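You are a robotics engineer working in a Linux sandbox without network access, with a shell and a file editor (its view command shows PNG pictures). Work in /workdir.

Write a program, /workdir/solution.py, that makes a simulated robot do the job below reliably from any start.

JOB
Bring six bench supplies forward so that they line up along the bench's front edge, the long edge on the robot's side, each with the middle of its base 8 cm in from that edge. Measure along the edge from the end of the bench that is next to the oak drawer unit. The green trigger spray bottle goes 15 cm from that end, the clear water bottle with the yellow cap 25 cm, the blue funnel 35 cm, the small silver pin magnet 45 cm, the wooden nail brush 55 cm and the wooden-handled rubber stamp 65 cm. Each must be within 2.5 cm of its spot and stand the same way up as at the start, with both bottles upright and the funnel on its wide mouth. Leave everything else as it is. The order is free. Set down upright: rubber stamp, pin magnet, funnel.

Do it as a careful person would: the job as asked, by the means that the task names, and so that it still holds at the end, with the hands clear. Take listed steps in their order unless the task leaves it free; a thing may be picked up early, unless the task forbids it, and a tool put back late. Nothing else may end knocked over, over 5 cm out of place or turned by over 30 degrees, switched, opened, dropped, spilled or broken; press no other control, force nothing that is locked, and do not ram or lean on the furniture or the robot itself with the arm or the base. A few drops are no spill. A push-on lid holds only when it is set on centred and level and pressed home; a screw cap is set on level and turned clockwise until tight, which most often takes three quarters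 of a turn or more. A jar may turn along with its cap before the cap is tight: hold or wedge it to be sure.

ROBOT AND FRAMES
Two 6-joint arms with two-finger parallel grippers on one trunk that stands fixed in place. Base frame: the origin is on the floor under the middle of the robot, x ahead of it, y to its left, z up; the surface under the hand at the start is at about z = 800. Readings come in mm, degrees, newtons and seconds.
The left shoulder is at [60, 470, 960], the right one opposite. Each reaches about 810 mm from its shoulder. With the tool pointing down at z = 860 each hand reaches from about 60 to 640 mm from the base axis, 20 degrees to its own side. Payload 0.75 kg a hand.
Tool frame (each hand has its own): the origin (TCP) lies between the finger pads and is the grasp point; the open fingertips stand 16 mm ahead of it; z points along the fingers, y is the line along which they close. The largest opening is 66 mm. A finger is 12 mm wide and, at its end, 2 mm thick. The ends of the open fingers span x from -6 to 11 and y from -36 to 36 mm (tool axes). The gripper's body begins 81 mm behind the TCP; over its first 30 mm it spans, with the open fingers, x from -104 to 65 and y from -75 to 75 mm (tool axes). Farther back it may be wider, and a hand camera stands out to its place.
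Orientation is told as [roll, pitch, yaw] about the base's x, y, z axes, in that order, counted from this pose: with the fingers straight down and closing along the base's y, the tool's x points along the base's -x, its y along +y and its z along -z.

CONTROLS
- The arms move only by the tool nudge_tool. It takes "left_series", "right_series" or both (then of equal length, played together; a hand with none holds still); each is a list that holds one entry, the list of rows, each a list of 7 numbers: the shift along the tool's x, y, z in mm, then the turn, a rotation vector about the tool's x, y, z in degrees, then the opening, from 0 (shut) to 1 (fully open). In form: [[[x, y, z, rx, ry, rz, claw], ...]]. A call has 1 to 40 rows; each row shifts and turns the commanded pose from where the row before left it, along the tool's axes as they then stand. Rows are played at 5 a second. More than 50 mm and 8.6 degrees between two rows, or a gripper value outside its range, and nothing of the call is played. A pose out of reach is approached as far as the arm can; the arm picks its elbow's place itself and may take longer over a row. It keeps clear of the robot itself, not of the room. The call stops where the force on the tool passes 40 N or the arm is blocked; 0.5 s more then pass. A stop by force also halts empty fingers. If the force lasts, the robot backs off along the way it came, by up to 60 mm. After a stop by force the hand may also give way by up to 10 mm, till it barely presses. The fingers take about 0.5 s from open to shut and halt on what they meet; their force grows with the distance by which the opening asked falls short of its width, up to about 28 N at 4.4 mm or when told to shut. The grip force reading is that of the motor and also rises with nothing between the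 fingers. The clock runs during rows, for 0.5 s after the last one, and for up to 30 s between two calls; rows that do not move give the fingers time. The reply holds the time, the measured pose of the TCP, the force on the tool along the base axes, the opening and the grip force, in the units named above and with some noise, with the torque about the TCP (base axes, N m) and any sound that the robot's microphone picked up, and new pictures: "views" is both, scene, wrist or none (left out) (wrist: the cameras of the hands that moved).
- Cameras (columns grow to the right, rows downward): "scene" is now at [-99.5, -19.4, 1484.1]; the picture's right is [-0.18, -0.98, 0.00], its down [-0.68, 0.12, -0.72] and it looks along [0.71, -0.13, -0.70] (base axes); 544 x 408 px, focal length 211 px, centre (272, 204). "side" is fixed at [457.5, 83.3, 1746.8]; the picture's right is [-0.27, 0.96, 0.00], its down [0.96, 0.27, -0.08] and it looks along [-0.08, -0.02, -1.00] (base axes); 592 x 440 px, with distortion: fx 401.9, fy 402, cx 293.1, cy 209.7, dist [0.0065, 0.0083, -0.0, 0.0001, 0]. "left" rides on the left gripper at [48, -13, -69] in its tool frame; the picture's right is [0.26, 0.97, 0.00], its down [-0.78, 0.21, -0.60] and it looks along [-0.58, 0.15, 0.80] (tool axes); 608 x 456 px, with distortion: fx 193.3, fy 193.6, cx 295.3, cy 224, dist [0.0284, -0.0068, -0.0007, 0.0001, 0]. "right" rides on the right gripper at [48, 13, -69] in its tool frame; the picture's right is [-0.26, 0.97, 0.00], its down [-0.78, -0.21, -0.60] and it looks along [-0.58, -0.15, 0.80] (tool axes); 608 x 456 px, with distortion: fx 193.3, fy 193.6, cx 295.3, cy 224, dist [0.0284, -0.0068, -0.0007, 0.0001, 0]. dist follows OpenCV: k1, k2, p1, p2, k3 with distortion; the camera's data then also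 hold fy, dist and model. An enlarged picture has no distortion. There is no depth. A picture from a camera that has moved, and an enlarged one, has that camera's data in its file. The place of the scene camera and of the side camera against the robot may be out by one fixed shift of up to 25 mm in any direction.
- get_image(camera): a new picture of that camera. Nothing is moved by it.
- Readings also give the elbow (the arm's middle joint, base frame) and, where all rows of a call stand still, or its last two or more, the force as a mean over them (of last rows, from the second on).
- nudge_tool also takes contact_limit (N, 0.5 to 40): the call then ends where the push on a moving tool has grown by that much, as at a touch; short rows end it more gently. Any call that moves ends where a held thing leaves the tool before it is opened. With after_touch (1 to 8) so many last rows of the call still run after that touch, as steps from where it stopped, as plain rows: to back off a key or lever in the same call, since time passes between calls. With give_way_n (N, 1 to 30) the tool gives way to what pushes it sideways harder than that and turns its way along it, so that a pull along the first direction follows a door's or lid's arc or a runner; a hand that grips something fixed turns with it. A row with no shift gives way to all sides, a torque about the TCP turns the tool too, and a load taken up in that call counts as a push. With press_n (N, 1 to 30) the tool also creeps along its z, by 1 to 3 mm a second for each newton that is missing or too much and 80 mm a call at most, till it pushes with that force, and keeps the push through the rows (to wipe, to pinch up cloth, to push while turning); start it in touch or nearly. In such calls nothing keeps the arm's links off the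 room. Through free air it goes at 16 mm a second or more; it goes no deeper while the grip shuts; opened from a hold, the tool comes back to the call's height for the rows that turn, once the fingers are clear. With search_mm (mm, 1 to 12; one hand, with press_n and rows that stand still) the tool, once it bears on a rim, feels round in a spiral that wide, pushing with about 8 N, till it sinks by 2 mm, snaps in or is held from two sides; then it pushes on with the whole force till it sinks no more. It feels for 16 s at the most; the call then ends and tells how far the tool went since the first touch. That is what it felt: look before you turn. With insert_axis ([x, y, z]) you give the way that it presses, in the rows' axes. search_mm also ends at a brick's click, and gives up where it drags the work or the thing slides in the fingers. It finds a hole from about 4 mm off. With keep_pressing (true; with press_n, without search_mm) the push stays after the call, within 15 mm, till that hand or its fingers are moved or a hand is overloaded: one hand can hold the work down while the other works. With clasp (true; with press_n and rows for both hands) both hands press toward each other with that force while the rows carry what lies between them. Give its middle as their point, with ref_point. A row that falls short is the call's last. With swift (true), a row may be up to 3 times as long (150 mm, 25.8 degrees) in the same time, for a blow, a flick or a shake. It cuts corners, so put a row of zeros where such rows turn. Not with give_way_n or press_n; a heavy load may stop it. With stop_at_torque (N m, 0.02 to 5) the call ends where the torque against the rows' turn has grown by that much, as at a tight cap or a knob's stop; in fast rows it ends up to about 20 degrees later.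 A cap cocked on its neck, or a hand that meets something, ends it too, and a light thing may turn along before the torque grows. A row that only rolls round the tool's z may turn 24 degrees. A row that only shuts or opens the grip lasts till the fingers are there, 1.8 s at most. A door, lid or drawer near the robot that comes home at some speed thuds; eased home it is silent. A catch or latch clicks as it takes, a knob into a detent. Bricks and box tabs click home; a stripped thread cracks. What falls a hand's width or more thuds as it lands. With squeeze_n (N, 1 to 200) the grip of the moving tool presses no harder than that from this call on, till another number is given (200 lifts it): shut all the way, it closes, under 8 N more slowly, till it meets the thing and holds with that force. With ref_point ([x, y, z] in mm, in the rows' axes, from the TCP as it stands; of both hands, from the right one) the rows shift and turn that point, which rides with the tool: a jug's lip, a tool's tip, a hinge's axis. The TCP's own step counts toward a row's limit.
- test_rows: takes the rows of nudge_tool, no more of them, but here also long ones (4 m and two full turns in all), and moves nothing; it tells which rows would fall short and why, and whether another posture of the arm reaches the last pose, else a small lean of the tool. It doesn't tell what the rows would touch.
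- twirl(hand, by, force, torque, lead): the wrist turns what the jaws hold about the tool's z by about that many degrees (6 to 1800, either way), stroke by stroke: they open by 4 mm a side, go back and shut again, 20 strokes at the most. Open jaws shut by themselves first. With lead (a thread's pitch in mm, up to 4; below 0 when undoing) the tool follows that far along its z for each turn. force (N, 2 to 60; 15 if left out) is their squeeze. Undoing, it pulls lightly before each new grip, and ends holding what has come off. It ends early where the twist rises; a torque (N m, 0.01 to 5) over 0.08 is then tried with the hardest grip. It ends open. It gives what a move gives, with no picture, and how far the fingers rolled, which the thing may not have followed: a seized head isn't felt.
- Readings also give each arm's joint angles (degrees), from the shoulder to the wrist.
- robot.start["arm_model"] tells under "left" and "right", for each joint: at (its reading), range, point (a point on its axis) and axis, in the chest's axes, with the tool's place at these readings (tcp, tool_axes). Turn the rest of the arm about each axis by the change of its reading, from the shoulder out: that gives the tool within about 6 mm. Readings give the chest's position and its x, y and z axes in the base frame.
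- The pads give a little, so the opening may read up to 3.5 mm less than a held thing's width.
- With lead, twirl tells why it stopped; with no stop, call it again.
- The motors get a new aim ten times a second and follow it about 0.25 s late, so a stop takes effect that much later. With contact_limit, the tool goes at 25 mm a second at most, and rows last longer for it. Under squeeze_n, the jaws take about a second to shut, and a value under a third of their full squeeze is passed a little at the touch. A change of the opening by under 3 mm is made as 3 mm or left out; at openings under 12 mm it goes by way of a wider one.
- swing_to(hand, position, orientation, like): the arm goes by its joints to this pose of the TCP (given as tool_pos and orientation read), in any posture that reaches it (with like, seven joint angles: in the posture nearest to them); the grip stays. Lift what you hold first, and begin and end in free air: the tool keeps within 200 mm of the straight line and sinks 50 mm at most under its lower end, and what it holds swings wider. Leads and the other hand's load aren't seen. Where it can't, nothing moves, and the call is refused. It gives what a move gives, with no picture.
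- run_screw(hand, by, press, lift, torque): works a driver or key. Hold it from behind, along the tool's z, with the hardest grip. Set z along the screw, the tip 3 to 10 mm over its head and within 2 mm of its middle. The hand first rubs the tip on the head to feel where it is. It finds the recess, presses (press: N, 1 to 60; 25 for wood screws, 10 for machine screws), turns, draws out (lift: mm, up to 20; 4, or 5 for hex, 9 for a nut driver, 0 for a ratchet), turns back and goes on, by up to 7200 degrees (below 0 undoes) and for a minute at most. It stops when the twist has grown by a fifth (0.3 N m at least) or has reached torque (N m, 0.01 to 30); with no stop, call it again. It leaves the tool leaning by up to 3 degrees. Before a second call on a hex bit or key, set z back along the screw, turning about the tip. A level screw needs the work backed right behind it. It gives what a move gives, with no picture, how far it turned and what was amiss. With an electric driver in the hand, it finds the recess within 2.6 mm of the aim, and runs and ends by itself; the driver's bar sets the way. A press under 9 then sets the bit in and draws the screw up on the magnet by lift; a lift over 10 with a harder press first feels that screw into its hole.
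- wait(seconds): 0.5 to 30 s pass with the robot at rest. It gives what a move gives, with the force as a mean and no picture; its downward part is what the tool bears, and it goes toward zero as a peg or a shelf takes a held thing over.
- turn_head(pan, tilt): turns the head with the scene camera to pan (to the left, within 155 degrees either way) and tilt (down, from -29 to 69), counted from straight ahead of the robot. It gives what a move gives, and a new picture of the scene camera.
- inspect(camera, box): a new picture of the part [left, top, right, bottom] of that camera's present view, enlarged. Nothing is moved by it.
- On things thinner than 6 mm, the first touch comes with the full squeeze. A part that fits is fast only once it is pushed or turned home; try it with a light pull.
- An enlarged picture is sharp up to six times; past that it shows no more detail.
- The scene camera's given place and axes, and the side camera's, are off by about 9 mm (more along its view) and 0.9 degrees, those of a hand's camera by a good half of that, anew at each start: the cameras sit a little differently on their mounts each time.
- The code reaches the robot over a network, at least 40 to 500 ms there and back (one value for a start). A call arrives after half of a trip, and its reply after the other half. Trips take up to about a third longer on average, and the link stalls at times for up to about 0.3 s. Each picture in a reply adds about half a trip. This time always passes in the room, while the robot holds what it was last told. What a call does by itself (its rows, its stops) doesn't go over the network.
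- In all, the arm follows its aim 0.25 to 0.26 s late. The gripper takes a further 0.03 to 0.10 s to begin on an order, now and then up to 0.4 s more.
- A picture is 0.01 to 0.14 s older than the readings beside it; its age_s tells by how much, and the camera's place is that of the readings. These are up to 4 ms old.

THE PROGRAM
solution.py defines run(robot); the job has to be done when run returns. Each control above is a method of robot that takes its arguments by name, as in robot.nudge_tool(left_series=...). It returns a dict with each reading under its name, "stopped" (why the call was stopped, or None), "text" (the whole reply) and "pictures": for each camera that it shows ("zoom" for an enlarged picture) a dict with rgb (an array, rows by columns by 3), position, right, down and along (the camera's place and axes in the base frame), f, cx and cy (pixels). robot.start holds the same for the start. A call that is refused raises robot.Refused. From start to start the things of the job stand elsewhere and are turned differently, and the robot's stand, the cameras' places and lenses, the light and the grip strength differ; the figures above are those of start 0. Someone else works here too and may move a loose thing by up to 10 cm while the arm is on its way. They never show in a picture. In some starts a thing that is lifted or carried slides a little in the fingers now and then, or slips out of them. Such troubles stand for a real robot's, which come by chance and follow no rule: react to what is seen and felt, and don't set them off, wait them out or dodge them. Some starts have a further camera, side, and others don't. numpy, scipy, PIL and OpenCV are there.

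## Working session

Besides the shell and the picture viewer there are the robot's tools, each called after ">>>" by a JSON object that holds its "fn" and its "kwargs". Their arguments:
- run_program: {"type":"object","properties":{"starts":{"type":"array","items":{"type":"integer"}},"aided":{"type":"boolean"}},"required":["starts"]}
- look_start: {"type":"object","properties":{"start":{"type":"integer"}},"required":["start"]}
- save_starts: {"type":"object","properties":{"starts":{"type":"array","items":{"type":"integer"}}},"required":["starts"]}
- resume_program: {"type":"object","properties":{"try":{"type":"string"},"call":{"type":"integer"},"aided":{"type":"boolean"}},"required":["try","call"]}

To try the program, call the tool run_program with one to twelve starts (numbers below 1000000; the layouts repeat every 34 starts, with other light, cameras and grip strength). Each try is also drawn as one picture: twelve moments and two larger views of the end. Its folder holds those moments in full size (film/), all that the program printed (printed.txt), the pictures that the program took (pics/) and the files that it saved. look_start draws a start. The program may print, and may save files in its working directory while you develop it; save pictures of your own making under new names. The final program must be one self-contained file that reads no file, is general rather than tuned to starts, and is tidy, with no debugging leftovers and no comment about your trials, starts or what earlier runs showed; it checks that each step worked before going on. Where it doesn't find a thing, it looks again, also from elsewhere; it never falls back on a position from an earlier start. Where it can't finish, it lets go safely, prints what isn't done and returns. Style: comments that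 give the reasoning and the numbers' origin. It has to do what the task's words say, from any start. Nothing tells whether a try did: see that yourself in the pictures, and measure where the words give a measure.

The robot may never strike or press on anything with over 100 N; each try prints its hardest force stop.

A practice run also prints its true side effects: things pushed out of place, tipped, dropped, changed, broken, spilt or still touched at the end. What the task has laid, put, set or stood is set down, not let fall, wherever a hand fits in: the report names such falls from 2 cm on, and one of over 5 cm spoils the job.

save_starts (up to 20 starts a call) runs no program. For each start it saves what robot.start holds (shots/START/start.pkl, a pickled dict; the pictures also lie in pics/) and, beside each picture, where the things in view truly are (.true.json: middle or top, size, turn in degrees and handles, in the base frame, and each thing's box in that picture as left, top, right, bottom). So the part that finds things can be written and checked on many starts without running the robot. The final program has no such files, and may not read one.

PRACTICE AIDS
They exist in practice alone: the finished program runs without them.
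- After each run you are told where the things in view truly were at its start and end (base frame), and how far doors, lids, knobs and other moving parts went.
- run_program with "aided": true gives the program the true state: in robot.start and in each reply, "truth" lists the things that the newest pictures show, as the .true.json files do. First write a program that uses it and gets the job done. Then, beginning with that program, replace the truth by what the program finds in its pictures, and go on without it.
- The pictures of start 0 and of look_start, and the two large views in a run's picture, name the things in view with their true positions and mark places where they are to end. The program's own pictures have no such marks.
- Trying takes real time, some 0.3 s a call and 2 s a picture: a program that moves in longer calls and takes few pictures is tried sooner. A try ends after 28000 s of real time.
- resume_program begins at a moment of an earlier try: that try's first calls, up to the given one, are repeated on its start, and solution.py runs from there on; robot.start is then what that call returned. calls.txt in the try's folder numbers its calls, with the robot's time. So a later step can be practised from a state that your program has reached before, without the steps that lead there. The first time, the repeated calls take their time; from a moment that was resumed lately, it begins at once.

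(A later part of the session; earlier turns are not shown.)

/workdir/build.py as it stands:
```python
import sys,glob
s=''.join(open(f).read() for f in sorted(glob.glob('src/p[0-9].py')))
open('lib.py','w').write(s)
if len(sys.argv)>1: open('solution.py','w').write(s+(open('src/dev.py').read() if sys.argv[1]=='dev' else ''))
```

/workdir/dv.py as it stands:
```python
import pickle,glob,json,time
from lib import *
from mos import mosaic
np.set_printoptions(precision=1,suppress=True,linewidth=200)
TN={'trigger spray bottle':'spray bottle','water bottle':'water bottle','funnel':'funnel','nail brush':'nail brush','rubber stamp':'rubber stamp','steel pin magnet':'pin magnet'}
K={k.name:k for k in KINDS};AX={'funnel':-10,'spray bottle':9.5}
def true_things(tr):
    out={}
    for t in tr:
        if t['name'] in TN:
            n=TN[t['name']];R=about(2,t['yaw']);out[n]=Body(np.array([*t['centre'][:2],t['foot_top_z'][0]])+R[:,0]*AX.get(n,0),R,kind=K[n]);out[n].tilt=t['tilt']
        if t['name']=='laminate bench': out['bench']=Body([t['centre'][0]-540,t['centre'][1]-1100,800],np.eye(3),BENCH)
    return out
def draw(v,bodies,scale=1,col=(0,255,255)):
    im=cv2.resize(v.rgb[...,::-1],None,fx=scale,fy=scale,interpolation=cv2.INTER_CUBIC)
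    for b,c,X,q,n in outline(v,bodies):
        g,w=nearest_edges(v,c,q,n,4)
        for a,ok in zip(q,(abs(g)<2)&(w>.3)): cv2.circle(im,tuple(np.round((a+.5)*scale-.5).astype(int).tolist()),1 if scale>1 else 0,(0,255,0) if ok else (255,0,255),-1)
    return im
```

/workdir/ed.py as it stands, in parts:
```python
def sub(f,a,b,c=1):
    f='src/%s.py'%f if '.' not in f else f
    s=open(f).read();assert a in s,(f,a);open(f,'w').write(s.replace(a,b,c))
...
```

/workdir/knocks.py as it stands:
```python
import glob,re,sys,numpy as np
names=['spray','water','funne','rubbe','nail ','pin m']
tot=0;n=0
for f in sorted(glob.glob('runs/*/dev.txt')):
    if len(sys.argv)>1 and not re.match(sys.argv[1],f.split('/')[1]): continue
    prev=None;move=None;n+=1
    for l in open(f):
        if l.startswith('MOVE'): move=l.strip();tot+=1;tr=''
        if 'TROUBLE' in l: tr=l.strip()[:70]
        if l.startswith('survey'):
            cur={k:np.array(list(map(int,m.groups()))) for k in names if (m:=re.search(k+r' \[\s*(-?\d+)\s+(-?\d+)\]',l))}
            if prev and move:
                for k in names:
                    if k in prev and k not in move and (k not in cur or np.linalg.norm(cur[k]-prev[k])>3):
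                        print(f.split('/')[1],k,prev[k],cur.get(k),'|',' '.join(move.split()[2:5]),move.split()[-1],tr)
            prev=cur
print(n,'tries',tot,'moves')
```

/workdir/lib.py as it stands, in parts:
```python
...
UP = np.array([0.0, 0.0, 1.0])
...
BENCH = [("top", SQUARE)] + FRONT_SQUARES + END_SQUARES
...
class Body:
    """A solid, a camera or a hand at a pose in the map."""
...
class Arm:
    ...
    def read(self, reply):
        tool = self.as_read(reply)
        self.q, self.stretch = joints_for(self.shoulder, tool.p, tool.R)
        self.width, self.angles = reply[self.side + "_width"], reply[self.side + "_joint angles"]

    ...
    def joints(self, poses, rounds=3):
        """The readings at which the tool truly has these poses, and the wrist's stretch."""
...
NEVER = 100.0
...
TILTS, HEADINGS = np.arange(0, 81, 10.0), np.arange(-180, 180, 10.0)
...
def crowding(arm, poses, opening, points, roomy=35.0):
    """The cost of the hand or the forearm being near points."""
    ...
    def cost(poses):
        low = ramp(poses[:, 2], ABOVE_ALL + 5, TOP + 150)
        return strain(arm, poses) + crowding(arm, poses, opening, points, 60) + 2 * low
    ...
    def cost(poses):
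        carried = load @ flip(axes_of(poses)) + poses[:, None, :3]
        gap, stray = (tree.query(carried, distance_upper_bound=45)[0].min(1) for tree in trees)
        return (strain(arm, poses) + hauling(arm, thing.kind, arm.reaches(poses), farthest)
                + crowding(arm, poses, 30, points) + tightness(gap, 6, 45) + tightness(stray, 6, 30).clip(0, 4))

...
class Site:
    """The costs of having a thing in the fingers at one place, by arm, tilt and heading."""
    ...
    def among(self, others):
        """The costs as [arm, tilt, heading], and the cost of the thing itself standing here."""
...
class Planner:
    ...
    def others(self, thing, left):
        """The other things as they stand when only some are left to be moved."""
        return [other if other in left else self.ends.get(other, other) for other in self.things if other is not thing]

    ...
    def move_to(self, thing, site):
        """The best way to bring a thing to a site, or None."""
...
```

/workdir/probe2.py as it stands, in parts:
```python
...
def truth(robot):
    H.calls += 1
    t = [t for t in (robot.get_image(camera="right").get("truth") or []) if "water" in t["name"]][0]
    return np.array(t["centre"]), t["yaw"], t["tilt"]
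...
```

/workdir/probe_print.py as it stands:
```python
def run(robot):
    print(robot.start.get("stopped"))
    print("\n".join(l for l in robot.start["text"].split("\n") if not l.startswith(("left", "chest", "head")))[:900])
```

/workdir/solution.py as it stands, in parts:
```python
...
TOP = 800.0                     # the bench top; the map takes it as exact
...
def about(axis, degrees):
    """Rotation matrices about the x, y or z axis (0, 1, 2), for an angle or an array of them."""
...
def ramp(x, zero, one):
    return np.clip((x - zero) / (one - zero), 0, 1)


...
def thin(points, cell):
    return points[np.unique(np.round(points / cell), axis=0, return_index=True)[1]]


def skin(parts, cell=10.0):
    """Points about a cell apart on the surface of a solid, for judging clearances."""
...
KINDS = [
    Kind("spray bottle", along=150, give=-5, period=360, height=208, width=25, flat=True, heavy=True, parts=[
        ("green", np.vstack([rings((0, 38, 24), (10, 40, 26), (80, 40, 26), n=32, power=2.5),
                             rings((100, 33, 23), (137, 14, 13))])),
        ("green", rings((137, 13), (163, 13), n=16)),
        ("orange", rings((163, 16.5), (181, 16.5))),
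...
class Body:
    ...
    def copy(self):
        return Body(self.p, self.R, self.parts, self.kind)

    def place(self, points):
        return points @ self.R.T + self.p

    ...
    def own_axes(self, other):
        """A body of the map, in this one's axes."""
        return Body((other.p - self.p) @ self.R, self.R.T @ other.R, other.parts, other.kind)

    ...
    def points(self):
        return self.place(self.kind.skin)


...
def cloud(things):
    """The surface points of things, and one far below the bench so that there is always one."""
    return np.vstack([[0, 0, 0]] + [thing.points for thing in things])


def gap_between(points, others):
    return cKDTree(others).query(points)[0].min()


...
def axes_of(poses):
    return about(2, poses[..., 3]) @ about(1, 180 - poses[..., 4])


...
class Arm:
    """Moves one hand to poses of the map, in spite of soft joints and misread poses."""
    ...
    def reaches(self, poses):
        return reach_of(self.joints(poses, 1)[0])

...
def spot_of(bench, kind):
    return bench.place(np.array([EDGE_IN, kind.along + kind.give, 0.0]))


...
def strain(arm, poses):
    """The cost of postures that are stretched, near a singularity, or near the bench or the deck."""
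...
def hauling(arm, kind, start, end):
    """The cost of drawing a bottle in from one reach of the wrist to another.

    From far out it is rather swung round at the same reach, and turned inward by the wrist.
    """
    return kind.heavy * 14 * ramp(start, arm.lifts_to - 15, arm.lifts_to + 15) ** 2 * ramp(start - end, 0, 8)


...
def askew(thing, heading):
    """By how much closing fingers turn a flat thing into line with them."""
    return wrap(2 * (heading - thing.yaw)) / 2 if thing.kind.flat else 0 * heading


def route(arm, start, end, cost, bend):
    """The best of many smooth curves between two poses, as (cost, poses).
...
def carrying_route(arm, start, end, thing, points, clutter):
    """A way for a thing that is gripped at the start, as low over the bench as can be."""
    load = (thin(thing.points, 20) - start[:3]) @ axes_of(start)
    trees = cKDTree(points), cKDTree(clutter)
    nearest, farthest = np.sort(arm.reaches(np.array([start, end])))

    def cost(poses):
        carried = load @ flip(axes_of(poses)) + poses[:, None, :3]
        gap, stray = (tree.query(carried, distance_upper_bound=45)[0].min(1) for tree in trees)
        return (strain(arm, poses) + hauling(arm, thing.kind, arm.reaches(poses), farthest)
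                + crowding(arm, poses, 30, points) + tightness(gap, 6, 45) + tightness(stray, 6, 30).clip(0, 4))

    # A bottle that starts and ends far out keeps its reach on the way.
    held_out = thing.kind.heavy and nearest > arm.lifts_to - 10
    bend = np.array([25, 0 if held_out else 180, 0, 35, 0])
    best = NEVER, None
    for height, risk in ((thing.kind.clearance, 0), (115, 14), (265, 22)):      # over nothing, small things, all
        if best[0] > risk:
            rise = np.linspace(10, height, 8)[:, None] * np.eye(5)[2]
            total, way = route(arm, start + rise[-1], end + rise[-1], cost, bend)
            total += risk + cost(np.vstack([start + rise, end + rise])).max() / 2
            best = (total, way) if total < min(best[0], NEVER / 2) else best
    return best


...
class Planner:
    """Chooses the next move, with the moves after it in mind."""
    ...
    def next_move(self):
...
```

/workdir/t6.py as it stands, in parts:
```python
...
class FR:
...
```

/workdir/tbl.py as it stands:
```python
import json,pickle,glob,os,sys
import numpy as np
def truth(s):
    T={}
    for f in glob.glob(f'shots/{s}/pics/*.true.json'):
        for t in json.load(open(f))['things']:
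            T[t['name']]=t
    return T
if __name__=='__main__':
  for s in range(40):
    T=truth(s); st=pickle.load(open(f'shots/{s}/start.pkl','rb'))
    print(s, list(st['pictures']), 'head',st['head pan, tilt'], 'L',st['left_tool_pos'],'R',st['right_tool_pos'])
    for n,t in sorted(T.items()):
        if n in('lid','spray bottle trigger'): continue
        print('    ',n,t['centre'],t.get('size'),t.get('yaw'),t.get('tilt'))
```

```bash
cd /workdir && for f in $(grep -l "Planner(" t*.py); do echo "=== $f"; cat $f; done | tail -120; grep -n -A8 -E "^def (cloud|gap_between|find_clutter)" src/p1.py; cat ed.py
```

```text
=== t39.py
from t6 import *
def sim2(s,seed):
    T=true_things(tbl.truth(s).values());st=pickle.load(open(f'shots/{s}/start.pkl','rb'))
    if len(T)<7: return
    arms=[Arm(FR(st),h) for h in('left','right')];b=T.pop('bench');th=list(T.values());rg=np.random.default_rng(seed)
    vic=T[rg.choice(sys.argv[3].split(','))];done=False;out=[];bad=False
    for k in range(12):
        un=[t for t in th if np.linalg.norm(t.p-spot_of(b,t.kind))>5]
        if not un: break
        m=Planner(arms,b,th,un,np.zeros((1,3)),{k:[] for k in KINDS}).next_move()
        if m is None: out.append('STUCK '+str([(t.kind.name,t.p[:2].round().tolist(),int(min(np.linalg.norm((t.p-a.shoulder)[:2]) for a in arms))) for t in un]));bad=True;break
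        t=m.thing
        if t is vic and not done:
            done=True;p=t.p.copy()
            for _ in range(200):
                a=rg.uniform(0,6.3);t.p=p+rg.uniform(50,100)*np.array([np.cos(a),np.sin(a),0])
                if gap_between(t.points,cloud([o for o in th if o is not t]))>12 and 30<b.own_axes(t).p[0]<480: break
            out.append('J:%s %s>%s'%(t.kind.name[:3],p[:2].round(),t.p[:2].round()));continue
        t.R=about(2,t.yaw+askew(t,m.grip[3])+m.way_over[-1,3]-m.grip[3]);t.p=m.place.copy()
        hi=m.way_over[0,2]-m.grip[2]>50
        if hi or m.cost>13: bad=True;out.append('%s%s c%.0f'%(t.kind.name[:5],' HIGH' if hi else '',m.cost))
    print(s,'BAD' if bad else 'ok','|'.join(out),flush=True)
for seed in range(int(sys.argv[1]),int(sys.argv[2])): sim2(seed%34,seed)
=== t6.py
from dv import *
import tbl,sys,os
class FR:
    def __init__(s,st): s.start=st
def sim(s,jit=0,seed=0):
    T=true_things(tbl.truth(s).values());st=pickle.load(open(f'shots/{s}/start.pkl','rb'))
    if len(T)<7: return print(s,'incomplete',list(T))
    arms=[Arm(FR(st),h) for h in('left','right')];b=T.pop('bench');th=list(T.values());out=[];t0=time.time()
    off=np.array([float(os.environ.get('OFF',0)),0,0])
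    for a in arms: a.misreading.state[12:15]=off;a.lifts_to=float(os.environ.get('LT',a.lifts_to))
    for t in th+[b]: t.p=t.p+off
    if jit:
        rg=np.random.default_rng(seed+s);t=th[rg.integers(6)];p=t.p.copy()
        while 1:
            a=rg.uniform(0,6.3);t.p=p+jit*np.array([np.cos(a),np.sin(a),0])
            if gap_between(t.points,cloud([o for o in th if o is not t]))>15 and t.p[0]<720: break
        out.append('J:'+t.kind.name[:3])
    for k in range(12):
        un=[t for t in th if np.linalg.norm(t.p-spot_of(b,t.kind))>5]
        if not un: break
        m=Planner(arms,b,th,un,np.zeros((1,3)),{k:[] for k in KINDS}).next_move()
        if m is None: out.append('STUCK '+str([(t.kind.name,t.p[:2].tolist()) for t in un]));break
        t=m.thing;t.R=about(2,t.yaw+askew(t,m.grip[3])+m.way_over[-1,3]-m.grip[3]);t.p=m.place.copy()
        out.append('%s%s%s t%d %d>%d%s c%.1f'%(t.kind.name.split()[-1][:3] if 'bottle' not in t.kind.name else t.kind.name[:3],'' if np.linalg.norm(t.p-spot_of(b,t.kind))<5 else '*',m.arm.side[0].upper(),m.grip[4],m.grip[3],m.way_over[-1,3],(' HIGH' if m.way_over[0,2]-m.grip[2]>50 else '')+(' w%d>%d'%tuple(m.arm.reaches(m.way_over[[0,-1]])) if t.kind.heavy else ''),m.cost)) if t.kind.heavy or m.cost>6 or os.environ.get('ALL') else 0
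    print(s,'%.0fs'%(time.time()-t0),'|'.join(out),flush=True)
if __name__=='__main__':
    for s in range(int(sys.argv[1]),int(sys.argv[2])): sim(s,int(sys.argv[3]) if len(sys.argv)>3 else 0)
319:def cloud(things):
320-    """The surface points of things, and one far below the bench so that there is always one."""
321-    return np.vstack([[0, 0, 0]] + [thing.points for thing in things])
322-
323-
324:def gap_between(points, others):
325-    return cKDTree(others).query(points)[0].min()
326-
327-
328-def credit(view, others, thing):
329-    """0 to 1: how well a thing at this pose explains the picture; a hidden part earns little."""
330-    share, seen = agreement(view, others + [thing], thing)
331-    whole = sum(len(part[3]) for part in outline(view, [thing], step=2.0))
332-    own = filling(view, others + [thing], thing)[0]
--
402:def find_clutter(view, bench, things):
403-    """Points above the parts of the bench that show neither bare wood nor one of the six things."""
404-    known = cv2.dilate((render(view, things)[1] < 255).astype(np.uint8), np.ones((21, 21)))
405-    foreign = ((cv2.GaussianBlur(view.colour("bench"), (0, 0), 2) < 0.3) & (known == 0)).astype(np.uint8)
406-    foreign = cv2.morphologyEx(foreign, cv2.MORPH_OPEN, np.ones((13, 13)))
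407-    grid = bench.place(np.mgrid[20:FIELD[1, 0]:15, 20:FIELD[1, 1]:15, 0:1].reshape(3, -1).T)
408-    pixels = view.project(grid)[0]
409-    feet = grid[view.inside(pixels) & (view.pick(foreign, pixels) > 0)]
410-    return np.vstack([[0, 0, 0], feet + 25 * UP, feet + 55 * UP])       # as high as the trays
def sub(f,a,b,c=1):
    f='src/%s.py'%f if '.' not in f else f
    s=open(f).read();assert a in s,(f,a);open(f,'w').write(s.replace(a,b,c))
def between(f,a,b,new):
    f='src/%s.py'%f if '.' not in f else f
    s=open(f).read();i=s.index(a);j=s.index(b,i);open(f,'w').write(s[:i]+new+s[j:])
```

```bash
cd /workdir && python3 build.py && md5sum solution.py && cat > t60.py <<'E'
# true clearance of the planned carrying routes; seeds >= 34 also push one thing by up to 10 cm
from t6 import *
FINE={k:skin(k.parts,3.0) for k in KINDS}
def gaps(m,th):
    t=m.thing;load=(t.place(FINE[t.kind])-m.grip[:3])@axes_of(m.grip)
    load=load[t.place(FINE[t.kind])[:,2]<TOP+140]
    P=np.array([np.interp(np.linspace(0,27,70),np.arange(28),c) for c in m.way_over.T]).T
    out={}
    for o in th:
        if o is t: continue
        tr=cKDTree(o.place(FINE[o.kind]));g=[]
        for p in P:
            g.append(60 if np.linalg.norm(p[:2]-o.p[:2])>190 else min(60,tr.query(load[::3]@axes_of(p).T+p[:3],distance_upper_bound=60)[0].min()))
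        out[o.kind.name[:5]]=np.array(g)
    k=min(out,key=lambda k:out[k].min());return k,out[k].min(),out[k][0],out[k][-1]
def sim2(seed):
    s=seed%34;T=true_things(tbl.truth(s).values());st=pickle.load(open(f'shots/{s}/start.pkl','rb'))
    if len(T)<7: return
    arms=[Arm(FR(st),h) for h in('left','right')];b=T.pop('bench');th=list(T.values());rg=np.random.default_rng(seed)
    vic=th[rg.integers(6)];done=seed<34;out=[];n=0;cpu=0
    for k in range(14):
        un=[t for t in th if np.linalg.norm(t.p-spot_of(b,t.kind))>5]
        if not un: break
        t0=time.process_time();m=Planner(arms,b,th,un,np.zeros((1,3)),{k:[] for k in KINDS}).next_move();cpu+=time.process_time()-t0
        if m is None: out.append('STUCK '+str([t.kind.name for t in un]));break
        t=m.thing
        if t is vic and not done:
            done=True;p=t.p.copy()
            for _ in range(200):
                a=rg.uniform(0,6.3);t.p=p+rg.uniform(50,100)*np.array([np.cos(a),np.sin(a),0])
                if gap_between(t.points,cloud([o for o in th if o is not t]))>12 and 30<b.own_axes(t).p[0]<480: break
            out.append('J:'+t.kind.name[:3]);continue
        g=gaps(m,th);n+=1;hi=m.way_over[0,2]-m.grip[2]>50
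        t.R=about(2,t.yaw+askew(t,m.grip[3])+m.way_over[-1,3]-m.grip[3]);t.p=m.place.copy()
        aside=np.linalg.norm(t.p-spot_of(b,t.kind))>5
        if hi or aside or g[1]<15 or m.cost>13: out.append('%s%s%s c%.0f%s'%(t.kind.name[:5],'*' if aside else '',' HIGH' if hi else '',m.cost,' %s G%.0f(%.0f,%.0f)'%g if g[1]<15 else ''))
    print(seed,'n%d'%n,'%.0fs'%cpu,'|'.join(out),flush=True)
if __name__=='__main__':
    for seed in range(*map(int,sys.argv[1:4])): sim2(seed)
E
export OMP_NUM_THREADS=1 OPENBLAS_NUM_THREADS=1
(timeout 560 python3 t60.py 0 34 2 > g0a.txt 2>&1 & timeout 560 python3 t60.py 1 34 2 > g0b.txt 2>&1; wait); sort -n g0a.txt g0b.txt
```

```text
15e0841beff70672fd0c6e41989b4aef  solution.py
0 n6 13s 
1 n6 7s 
2 n6 11s 
3 n6 16s 
4 n6 8s 
5 n7 14s spray* c2
6 n6 13s funne c5 pin m G11(60,31)|water c9 funne G8(60,37)
7 n6 12s 
8 n6 7s 
9 n6 8s 
10 n6 14s 
11 n6 7s 
12 n6 13s 
13 n7 12s spray* c3
14 n6 8s 
15 n6 12s 
16 n7 29s funne c5 nail  G1(60,30)|water* c2
17 n6 17s 
18 n6 11s funne c4 pin m G14(60,32)
19 n6 9s 
20 n6 10s 
21 n6 14s 
22 n6 15s 
23 n6 16s rubbe c4 nail  G13(13,60)
24 n6 14s 
25 n6 13s 
26 n6 12s 
27 n6 13s 
28 n7 18s spray* c4
29 n6 14s 
30 n6 8s 
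31 n7 16s spray* c4
32 n6 11s 
33 n6 8s 
```

```bash
cd /workdir && export OMP_NUM_THREADS=1 OPENBLAS_NUM_THREADS=1
(python3 t60.py 34 170 2 > g0c.txt 2>&1 & python3 t60.py 35 170 2 > g0d.txt 2>&1; wait); sort -n g0c.txt g0d.txt | grep -E "G[0-9]|HIGH|STUCK"
```

```text
Still running in the background as job /tmp/bash_jobs.1000/4c1451d09f5b (pid 15658).
```

```bash
cd /workdir && cat /tmp/bash_jobs.1000/4c1451d09f5b/stdout; cat g0?.txt | wc -l
```

```text
40 n6 23s J:spr|funne c5 pin m G11(60,31)|water c11 funne G11(60,38)
50 n6 27s funne c5 nail  G1(60,30)|J:wat
57 n6 16s rubbe c4 nail  G13(13,60)|J:nai
62 n7 22s J:pin|pin m c5 nail  G13(13,60)|spray* c4
74 n6 17s J:rub|funne c5 pin m G11(60,31)|water c9 funne G8(60,37)
84 n7 29s J:spr|funne c5 nail  G1(60,30)|water c9 nail  G1(46,60)|spray* c2
91 n6 21s J:wat|rubbe c4 nail  G13(13,60)
108 n6 14s funne c5 pin m G11(60,31)|water c9 funne G8(60,37)|J:nai
118 n7 30s J:pin|funne c5 nail  G1(60,30)|water* c2
120 n6 12s J:rub|funne c4 pin m G14(60,32)
124 n5 22s J:fun|STUCK ['funnel']
125 n6 13s J:pin|rubbe c4 nail  G13(13,60)
142 n6 21s funne c5 pin m G11(60,31)|water c9 funne G8(60,37)|J:nai
152 n7 42s funne c5 nail  G1(60,30)|J:wat|water* c1|water c5 pin m G9(60,60)
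154 n6 14s J:rub|funne c4 pin m G14(60,32)
159 n6 19s J:fun|rubbe c4 nail  G13(13,60)
170
```

```bash
cd /workdir && python3 - <<'E'
from ed import *
sub('p3','''    load = (thin(thing.points, 20) - start[:3]) @ axes_of(start)
''','''    # What can graze a neighbour first is the load's foot, so that part keeps all its points.
    load = np.vstack([thing.points[thing.kind.skin[:, 2] < 15], thin(thing.points, 20)])
    load = (load - start[:3]) @ axes_of(start)
''')
sub('p3','''        return (strain(arm, poses) + hauling(arm, thing.kind, arm.reaches(poses), farthest)
''','''        # Between its two ends, where the hand is checked, a carry may run 10 mm off its route.
        under_way = ramp(np.linalg.norm(poses[:, None, :2] - [start[:2], end[:2]], axis=2).min(1), 10, 50)
        grazing = 12 * under_way * ramp(gap, 18, 8)     # at worst about as bad as a high carry
        return (strain(arm, poses) + hauling(arm, thing.kind, arm.reaches(poses), farthest) + grazing
''')
E
python3 build.py; md5sum solution.py; export OMP_NUM_THREADS=1 OPENBLAS_NUM_THREADS=1
(timeout 560 python3 t60.py 0 34 2 > g1a.txt 2>&1 & timeout 560 python3 t60.py 1 34 2 > g1b.txt 2>&1; wait); sort -n g1a.txt g1b.txt | tr '\n' ';'
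```

```text
15e0841beff70672fd0c6e41989b4aef  solution.py
0 n6 21s ;1 n6 13s ;2 n6 19s ;3 n6 20s ;4 n6 14s ;5 n7 18s spray* c2;6 n7 35s water* c6;7 n6 15s ;8 n6 10s ;9 n6 17s ;10 n6 21s ;11 n6 12s ;12 n6 16s ;13 n7 18s spray* c3;14 n6 9s ;15 n6 17s ;16 n7 33s water* c2;17 n6 19s ;18 n6 14s ;19 n6 14s ;20 n6 15s ;21 n6 17s ;22 n6 21s ;23 n6 21s rubbe c4 nail  G13(13,60);24 n6 15s ;25 n6 14s ;26 n6 12s ;27 n6 16s ;28 n7 25s spray* c4;29 n6 19s ;30 n6 9s ;31 n7 25s spray* c4;32 n6 18s ;33 n6 10s ;
```

```bash
cd /workdir
export OMP_NUM_THREADS=1 OPENBLAS_NUM_THREADS=1
(python3 t60.py 34 170 2 > g1c.txt 2>&1 & python3 t60.py 35 170 2 > g1d.txt 2>&1; wait); sort -n g1c.txt g1d.txt | grep -E "G[0-9]|HIGH|STUCK"; cat g1?.txt | wc -l; for v in 0 1; do cat g$v?.txt | awk '{n+=substr($2,2); t+=$3} END {print n, t}'; done
```

```text
Still running in the background as job /tmp/bash_jobs.1000/156eac122b2b (pid 15983).
```

```bash
cd /workdir; cat /tmp/bash_jobs.1000/156eac122b2b/rc /tmp/bash_jobs.1000/156eac122b2b/stdout 2>&1; wc -l g1?.txt; ps aux | grep t60 | head
```

```text
0
40 n7 44s J:spr|water* c6|water c9 nail  G14(21,60)
57 n6 27s rubbe c4 nail  G13(13,60)|J:nai
62 n7 36s J:pin|pin m c7 nail  G13(13,60)|spray* c4
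91 n6 30s J:wat|rubbe c4 nail  G13(13,60)
124 n5 31s J:fun|STUCK ['funnel']
125 n6 25s J:pin|rubbe c4 nail  G13(13,60)
159 n6 27s J:fun|rubbe c4 nail  G13(13,60)
170
1042 2413
1047 3660
  17 g1a.txt
  17 g1b.txt
  68 g1c.txt
  68 g1d.txt
 170 total
agent    16517  0.0  0.0    664   316 ?        R    16:28   0:00 grep t60
```

```bash
cd /workdir && cat > t61.py <<'E'
import t60
from t60 import *
_P=Planner
class P2(_P):
    def next_move(s):
        m=_P.next_move(s)
        if m is None:
            for t in s.unfinished:
                print(t.kind.name,t.p,[np.linalg.norm((t.p+UP*t.kind.height-a.shoulder)).round() for a in s.arms],'take min',s.sites[t][0].base.min(1),s.sites[t][0].among(s.others(t,s.unfinished))[0].min((1,2)),'put',s.sites[t][1].among(s.others(t,s.unfinished))[0].min((1,2)))
        return m
t60.Planner=P2
t60.sim2(124)
E
python3 t61.py
```

```text
funnel [673.3 -15.7 800. ] [np.float64(785.0), np.float64(766.0)] take min [100.    3.4] [100.    3.7] put [0.  0.3]
124 n5 32s J:fun|STUCK ['funnel']
```

```bash
cd /workdir && cat > t61.py <<'E'
import t60,lib
from t60 import *
_P=Planner
class P2(_P):
    def next_move(s):
        m=_P.next_move(s)
        if m is None: pickle.dump([(t.kind.name,t.p,t.R) for t in s.things]+[('bench',s.bench.p,s.bench.R)],open('stuck124.pkl','wb'))
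        if m is None:
            for t in s.things: print(t.kind.name,t.p,round(t.yaw))
            t,=s.unfinished
            take=s.sites[t][0].among(s.others(t,s.unfinished))[0]
            for a,i,j in np.argwhere(take<NEVER): print(a,TILTS[i],HEADINGS[j],round(take[a,i,j],1),end='; ')
            print()
            cr,fr,mt=lib.carrying_route,lib.free_route,_P.move_to
            def c2(arm,a,b,*r): o=cr(arm,a,b,*r);print('  carry',arm.side,a,b,o[0]);return o
            def f2(arm,a,b,*r): o=fr(arm,a,b,*r);print('  free',b,o[0]);return o
            def m2(t,site): print('move_to',site.thing.p);return mt(s,t,site)
            lib.carrying_route,lib.free_route,s.move_to=c2,f2,m2
            _P.next_move(s)
        return m
t60.Planner=P2
t60.sim2(124)
E
python3 t61.py
```

```text
nail brush [350. 150. 800.] 0
rubber stamp [350. 250. 800.] -90
pin magnet [350.  53. 800.] -125
spray bottle [ 350. -255.  800.] -90
water bottle [ 350. -153.  800.] -160
funnel [673.3 -15.7 800. ] -90
1 60.0 30.0 3.7; 1 60.0 50.0 4.3; 1 70.0 50.0 4.1; 1 70.0 60.0 5.8; 1 80.0 50.0 4.6; 1 80.0 60.0 5.8; 
move_to [350. -44. 800.]
  carry right [673.3 -15.7 900.   30.   60. ] [350. -44. 900. -30.  60.] 100.0
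  carry right [673.3 -15.7 900.   50.   70. ] [350. -44. 900. -30.  70.] 100.0
move_to [490.  15. 800.]
  carry right [673.3 -15.7 900.   30.   60. ] [490.  15. 900.  10.  60.] 100.0
  carry right [673.3 -15.7 900.   50.   70. ] [490.  15. 900.   0.  70.] 100.0
  carry right [673.3 -15.7 900.   50.   80. ] [490.  15. 900.   0.  80.] 100.0
move_to [490. -20. 800.]
  carry right [673.3 -15.7 900.   30.   60. ] [490. -20. 900. -10.  60.] 100.0
  carry right [673.3 -15.7 900.   50.   70. ] [490. -20. 900. -10.  70.] 100.0
  carry right [673.3 -15.7 900.   50.   80. ] [490. -20. 900. -10.  80.] 100.0
move_to [490.  50. 800.]
  carry right [673.3 -15.7 900.   30.   60. ] [490.  50. 900.  20.  60.] 100.0
  carry right [673.3 -15.7 900.   50.   70. ] [490.  50. 900.  10.  70.] 100.0
  carry right [673.3 -15.7 900.   50.   80. ] [490.  50. 900.  10.  80.] 100.0
move_to [455.  15. 800.]
  carry right [673.3 -15.7 900.   30.   60. ] [455.  15. 900.   0.  60.] 100.0
  carry right [673.3 -15.7 900.   50.   70. ] [455.  15. 900.   0.  70.] 100.0
  carry right [673.3 -15.7 900.   50.   80. ] [455.  15. 900. -10.  80.] 100.0
move_to [455.  50. 800.]
  carry right [673.3 -15.7 900.   30.   60. ] [455.  50. 900.  10.  60.] 100.0
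  carry right [673.3 -15.7 900.   50.   70. ] [455.  50. 900.  10.  70.] 100.0
  carry right [673.3 -15.7 900.   50.   80. ] [455.  50. 900.   0.  80.] 100.0
124 n5 50s J:fun|STUCK ['funnel']
```

```bash
cd /workdir && cat > t62.py <<'E'
from t60 import *
st=pickle.load(open('shots/22/start.pkl','rb'));arms=[Arm(FR(st),h) for h in('left','right')]
K={k.name:k for k in KINDS};L=pickle.load(open('stuck124.pkl','rb'))
th=[Body(p,R,kind=K[n]) for n,p,R in L[:-1]];b=Body(*L[-1][1:],BENCH);t=th[-1]
P=Planner(arms,b,th,[t],np.zeros((1,3)),{k:[] for k in KINDS})
for x in range(255,400,35):
  for y in range(310,620,35):
    p=b.place(np.array([x,y,0.]));t0=time.time()
    if np.linalg.norm(p-t.p)<60: continue
    m=P.move_to(t,Site(arms,Body(p,t.R,kind=t.kind),P.clutter,False))
    if m: print(p,m.cost.round(1),m.grip[3:],m.way_over[-1],'%.1fs'%(time.time()-t0),flush=True)
E
timeout 550 python3 t62.py
```

```text
(no output)
```

```bash
cd /workdir && cat > t63.py <<'E'
exec(open('t62.py').read().split('for x in')[0])
a=arms[1];pts=cloud(th[:-1])
for g in ([673.3,-15.7,900,30,60],[673.3,-15.7,900,50,70],[673.3,-15.7,900,50,80]):
    ps=np.array(g,float)+np.array([0,10,14,60,115,265])[:,None]*np.eye(5)[2]
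    q,s=a.joints(ps,1);print(g,'strain',strain(a,ps).round(1),'crowd',crowding(a,ps,30,pts).round(1),'stretch',s.round(),'q',q[0].round())
for p in ([630,60,900],[595,60,900],[595,-20,900],[560,20,900]):
    S=Site(arms,Body([*p[:2],800],t.R,kind=t.kind),P.clutter,False);put=S.among(th[:-1])[0][1]
    print(p,[(int(TILTS[i]),int(HEADINGS[j]),round(float(put[i,j]),1)) for i,j in np.argwhere(put<NEVER) if i>=6])
E
python3 t63.py
```

```text
[673.3, -15.7, 900, 30, 60] strain [  3.1   3.    2.9 100.  100.  100. ] crowd [100. 100. 100. 100. 100.   0.] stretch [593. 594. 594. 600. 611. 665.] q [ 38.  63.  35. -19.  23.  22.]
[673.3, -15.7, 900, 50, 70] strain [  3.5   3.3   3.3   2.8   2.8 100. ] crowd [100. 100. 100. 100.   3.   0.] stretch [582. 582. 583. 586. 595. 643.] q [ 32.  62.  44.  72.  18. -78.]
[673.3, -15.7, 900, 50, 80] strain [  3.6   3.5   3.4   3.3   3.3 100. ] crowd [100. 100. 100. 100. 100.   0.] stretch [574. 574. 574. 575. 581. 622.] q [  32.   63.   49.  120.   21. -125.]
[630, 60, 900] []
[595, 60, 900] [(70, 70, 4.9), (80, 70, 5.1)]
[595, -20, 900] [(70, 80, 4.1), (70, 90, 7.0), (80, 80, 4.2)]
[560, 20, 900] [(70, 0, 4.6), (80, 0, 4.2)]
```

```bash
cd /workdir && awk 'NR<=95 {printf "%s:%s%.1f ", $1, substr($4,1,1), $2-p; p=$2}' runs/072_start10216/calls.txt; echo; echo; awk 'NR<=100 {printf "%s:%s%.1f ", $1, substr($4,1,1), $2-p; p=$2}' runs/073_start10216/calls.txt; cp probe_print.py solution.py
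```

```text
1:n2.8 2:n4.5 3:n1.8 4:n1.1 5:n2.7 6:n1.2 7:n1.8 8:n1.1 9:n3.2 10:n5.0 11:n1.9 12:n1.1 13:n2.2 14:n1.1 15:n1.9 16:n1.0 17:t1.7 18:i0.6 19:i0.5 20:i0.7 21:i0.5 22:i0.5 23:i0.6 24:s8.4 25:n3.2 26:n1.1 27:n3.7 28:s1.1 29:n3.3 30:n1.1 31:n3.7 32:s5.4 33:n1.7 34:n4.0 35:i0.3 36:i0.6 37:n3.4 38:n1.9 39:n1.2 40:n3.0 41:n1.1 42:n2.8 43:n1.4 44:n1.5 45:n1.5 46:n1.2 47:n2.7 48:n2.0 49:n1.3 50:i0.6 51:i0.5 52:n4.8 53:n1.0 54:n1.9 55:n1.9 56:n2.3 57:n2.5 58:n3.3 59:n5.1 60:i0.4 61:i0.5 62:i0.6 63:i0.5 64:i0.5 65:i0.6 66:s5.5 67:n1.7 68:n4.3 69:i0.3 70:i0.7 71:n3.5 72:n1.8 73:n1.1 74:n3.0 75:n1.5 76:n1.1 77:n2.8 78:n1.4 79:n1.1 80:n1.7 81:n2.4 82:n1.9 83:n1.2 84:i0.6 85:i0.6 86:n5.4 87:n1.6 88:n1.1 89:n1.8 90:n1.6 91:n1.9 92:n2.5 93:n2.5 94:n3.4 95:n5.5 

1:n2.8 2:n4.5 3:n1.9 4:n1.1 5:n2.3 6:n1.1 7:n1.9 8:n1.2 9:n3.1 10:n5.0 11:n1.9 12:n1.2 13:n2.7 14:n1.1 15:n1.8 16:n1.1 17:t1.7 18:i0.5 19:i0.5 20:i0.6 21:i0.6 22:i0.5 23:i0.5 24:s8.3 25:n3.3 26:n1.0 27:n3.9 28:s1.0 29:n3.3 30:n1.1 31:n3.8 32:s5.7 33:n1.7 34:n3.9 35:i0.4 36:i0.5 37:n3.4 38:n1.9 39:n1.1 40:n3.1 41:n1.2 42:n2.8 43:n1.0 44:n2.9 45:n2.0 46:n1.1 47:i0.8 48:i0.6 49:n4.7 50:n1.1 51:n1.8 52:n1.9 53:n2.2 54:n2.5 55:n3.4 56:n5.0 57:i0.4 58:i0.6 59:i0.5 60:i0.6 61:i0.6 62:i0.6 63:s5.4 64:n1.6 65:n4.3 66:i0.4 67:i0.5 68:n3.5 69:n2.0 70:n1.1 71:n3.1 72:n1.0 73:n2.8 74:n1.1 75:n1.8 76:n2.3 77:n1.9 78:n1.1 79:i0.7 80:i0.5 81:n5.5 82:n1.5 83:n1.1 84:n1.8 85:n1.5 86:n2.0 87:n1.5 88:n1.5 89:n2.0 90:n2.1 91:n2.6 92:n3.2 93:n5.5 94:i0.4 95:i0.6 96:i0.6 97:i0.5 98:i0.7 99:i0.6 100:s5.1 
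```

>>> {"fn": "resume_program", "kwargs": {"try": "072_start10216", "call": 218}}

```text
start 10216: the program ran to its end; ended at 435 s after 0 calls; force stops 0; side effects: none; picture: runs/077_start10216/film.png
truly, at the start (base frame, mm): nail brush middle [458.0, -42.0, 817.0], turned -90.0 degrees; laminate bench middle [810.0, 750.0, 400.0], turned -90.0 degrees; rubber stamp middle [468.0, 169.0, 839.0], turned -90.0 degrees; steel pin magnet middle [619.0, 243.0, 813.0], turned 104.0 degrees; trigger spray bottle middle [566.0, -227.0, 912.0], turned -90.0 degrees; water bottle middle [550.0, -10.0, 906.0], turned -90.0 degrees; funnel middle [650.0, 120.0, 862.0], turned -90.0 degrees; lid middle [550.0, -10.0, 1010.0], turned -90.0 degrees; spray bottle trigger middle [566.0, -196.0, 980.0], turned to -0.0 degrees (shut 0.0, open 20.0)
truly, at the end (base frame, mm): nail brush middle [454.0, -66.0, 817.0], turned -73.0 degrees; laminate bench middle [810.0, 750.0, 400.0], turned -90.0 degrees; rubber stamp middle [355.0, 296.0, 839.0], turned -90.0 degrees; steel pin magnet middle [351.0, 99.0, 813.0], turned 114.0 degrees; trigger spray bottle middle [356.0, -198.0, 912.0], turned -140.0 degrees; water bottle middle [550.0, -10.0, 906.0], turned -90.0 degrees; funnel middle [357.0, -3.0, 862.0], turned -38.0 degrees; lid middle [550.0, -10.0, 1010.0], turned -90.0 degrees; spray bottle trigger middle [380.0, -179.0, 980.0], turned to -0.0 degrees (shut 0.0, open 20.0); measuring jug middle [750.0, -220.0, 872.0], turned -90.0 degrees; field-found fluorite middle [798.0, 204.0, 818.0], turned -90.0 degrees; big amethyst cluster middle [612.0, 527.0, 829.0], turned -90.0 degrees; field-found agate middle [864.0, 206.0, 818.0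], turned -90.0 degrees; pale amethyst middle [659.0, 509.0, 829.0], turned -90.0 degrees; white plastic tray middle [830.0, 250.0, 812.0], turned -90.0 degrees; field-found quartz middle [796.0, 296.0, 818.0], turned -90.0 degrees
truly, parts that move: spray bottle trigger turns from 0 (shut) to 20 (open) degrees: -0 at the start, -0 to -0 on the way, -0 at the end
None
time: 434.5
right_tool_pos: [551.7, -9.5, 1008.6]
right_orientation: [-1.5, -50.4, 42.1]
right_wrist_force: [11.7, 10.8, 4.6]
right_wrist_torque: [-0.23, 0.42, -0.04]
right_width: 61.9
right_grip_force: 0.2
right_joint angles: [44.0, 35.3, 0.0, 61.2, -5.4, 33.3, 5.7]
right_elbow: [219.9, -316.1, 1170.1]
right joints allow a turn about the tool's z of: [170.0, -180.0]
```

>>> {"fn": "resume_program", "kwargs": {"try": "072_start10216", "call": 294}}

```text
start 10216: the program ran to its end; ended at 577 s after 0 calls; force stops 0; side effects: none; picture: runs/078_start10216/film.png
truly, at the start (base frame, mm): nail brush middle [458.0, -42.0, 817.0], turned -90.0 degrees; laminate bench middle [810.0, 750.0, 400.0], turned -90.0 degrees; rubber stamp middle [468.0, 169.0, 839.0], turned -90.0 degrees; steel pin magnet middle [619.0, 243.0, 813.0], turned 104.0 degrees; trigger spray bottle middle [566.0, -227.0, 912.0], turned -90.0 degrees; water bottle middle [550.0, -10.0, 906.0], turned -90.0 degrees; funnel middle [650.0, 120.0, 862.0], turned -90.0 degrees; lid middle [550.0, -10.0, 1010.0], turned -90.0 degrees; spray bottle trigger middle [566.0, -196.0, 980.0], turned to -0.0 degrees (shut 0.0, open 20.0)
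truly, at the end (base frame, mm): nail brush middle [446.0, -73.0, 817.0], turned -63.0 degrees; laminate bench middle [810.0, 750.0, 400.0], turned -90.0 degrees; rubber stamp middle [355.0, 296.0, 839.0], turned -90.0 degrees; steel pin magnet middle [351.0, 99.0, 813.0], turned 114.0 degrees; trigger spray bottle middle [358.0, -199.0, 912.0], turned -140.0 degrees; water bottle middle [349.0, -101.0, 906.0], turned -60.0 degrees; funnel middle [356.0, -1.0, 862.0], turned -39.0 degrees; spray bottle trigger middle [382.0, -179.0, 980.0], turned to -0.0 degrees (shut 0.0, open 20.0); lid middle [349.0, -101.0, 1010.0], turned -60.0 degrees; measuring jug middle [750.0, -220.0, 872.0], turned -90.0 degrees; big amethyst cluster middle [612.0, 527.0, 829.0], turned -90.0 degrees; pale amethyst middle [659.0, 509.0, 829.0], turned -90.0 degrees; long dark amethyst middle [655.0, 559.0, 824.0], turned -90.0 degrees; field-found fluorite middle [798.0, 204.0, 818.0], turned -90.0 degrees; bismuth crystal middle [622.0, 606.0, 816.0], turned -90.0 degrees
truly, parts that move: spray bottle trigger turns from 0 (shut) to 20 (open) degrees: -0 at the start, -0 to -0 on the way, -0 at the end
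None
time: 576.5
right_tool_pos: [451.9, -67.7, 826.4]
right_orientation: [-1.7, -50.3, 122.3]
right_wrist_force: [-14.1, -8.4, 2.5]
right_wrist_torque: [0.11, -0.21, -0.25]
right_width: 61.9
right_grip_force: 0.2
right_joint angles: [29.9, 52.9, 0.0, 64.8, 53.6, 72.8, -113.5]
right_elbow: [298.9, -333.1, 1094.1]
right joints allow a turn about the tool's z of: [280.0, -60.0]
```

```bash
cd /workdir && python3 build.py final && md5sum solution.py
```

```text
0dd00867a9199bef0da138ce56411065  solution.py
```

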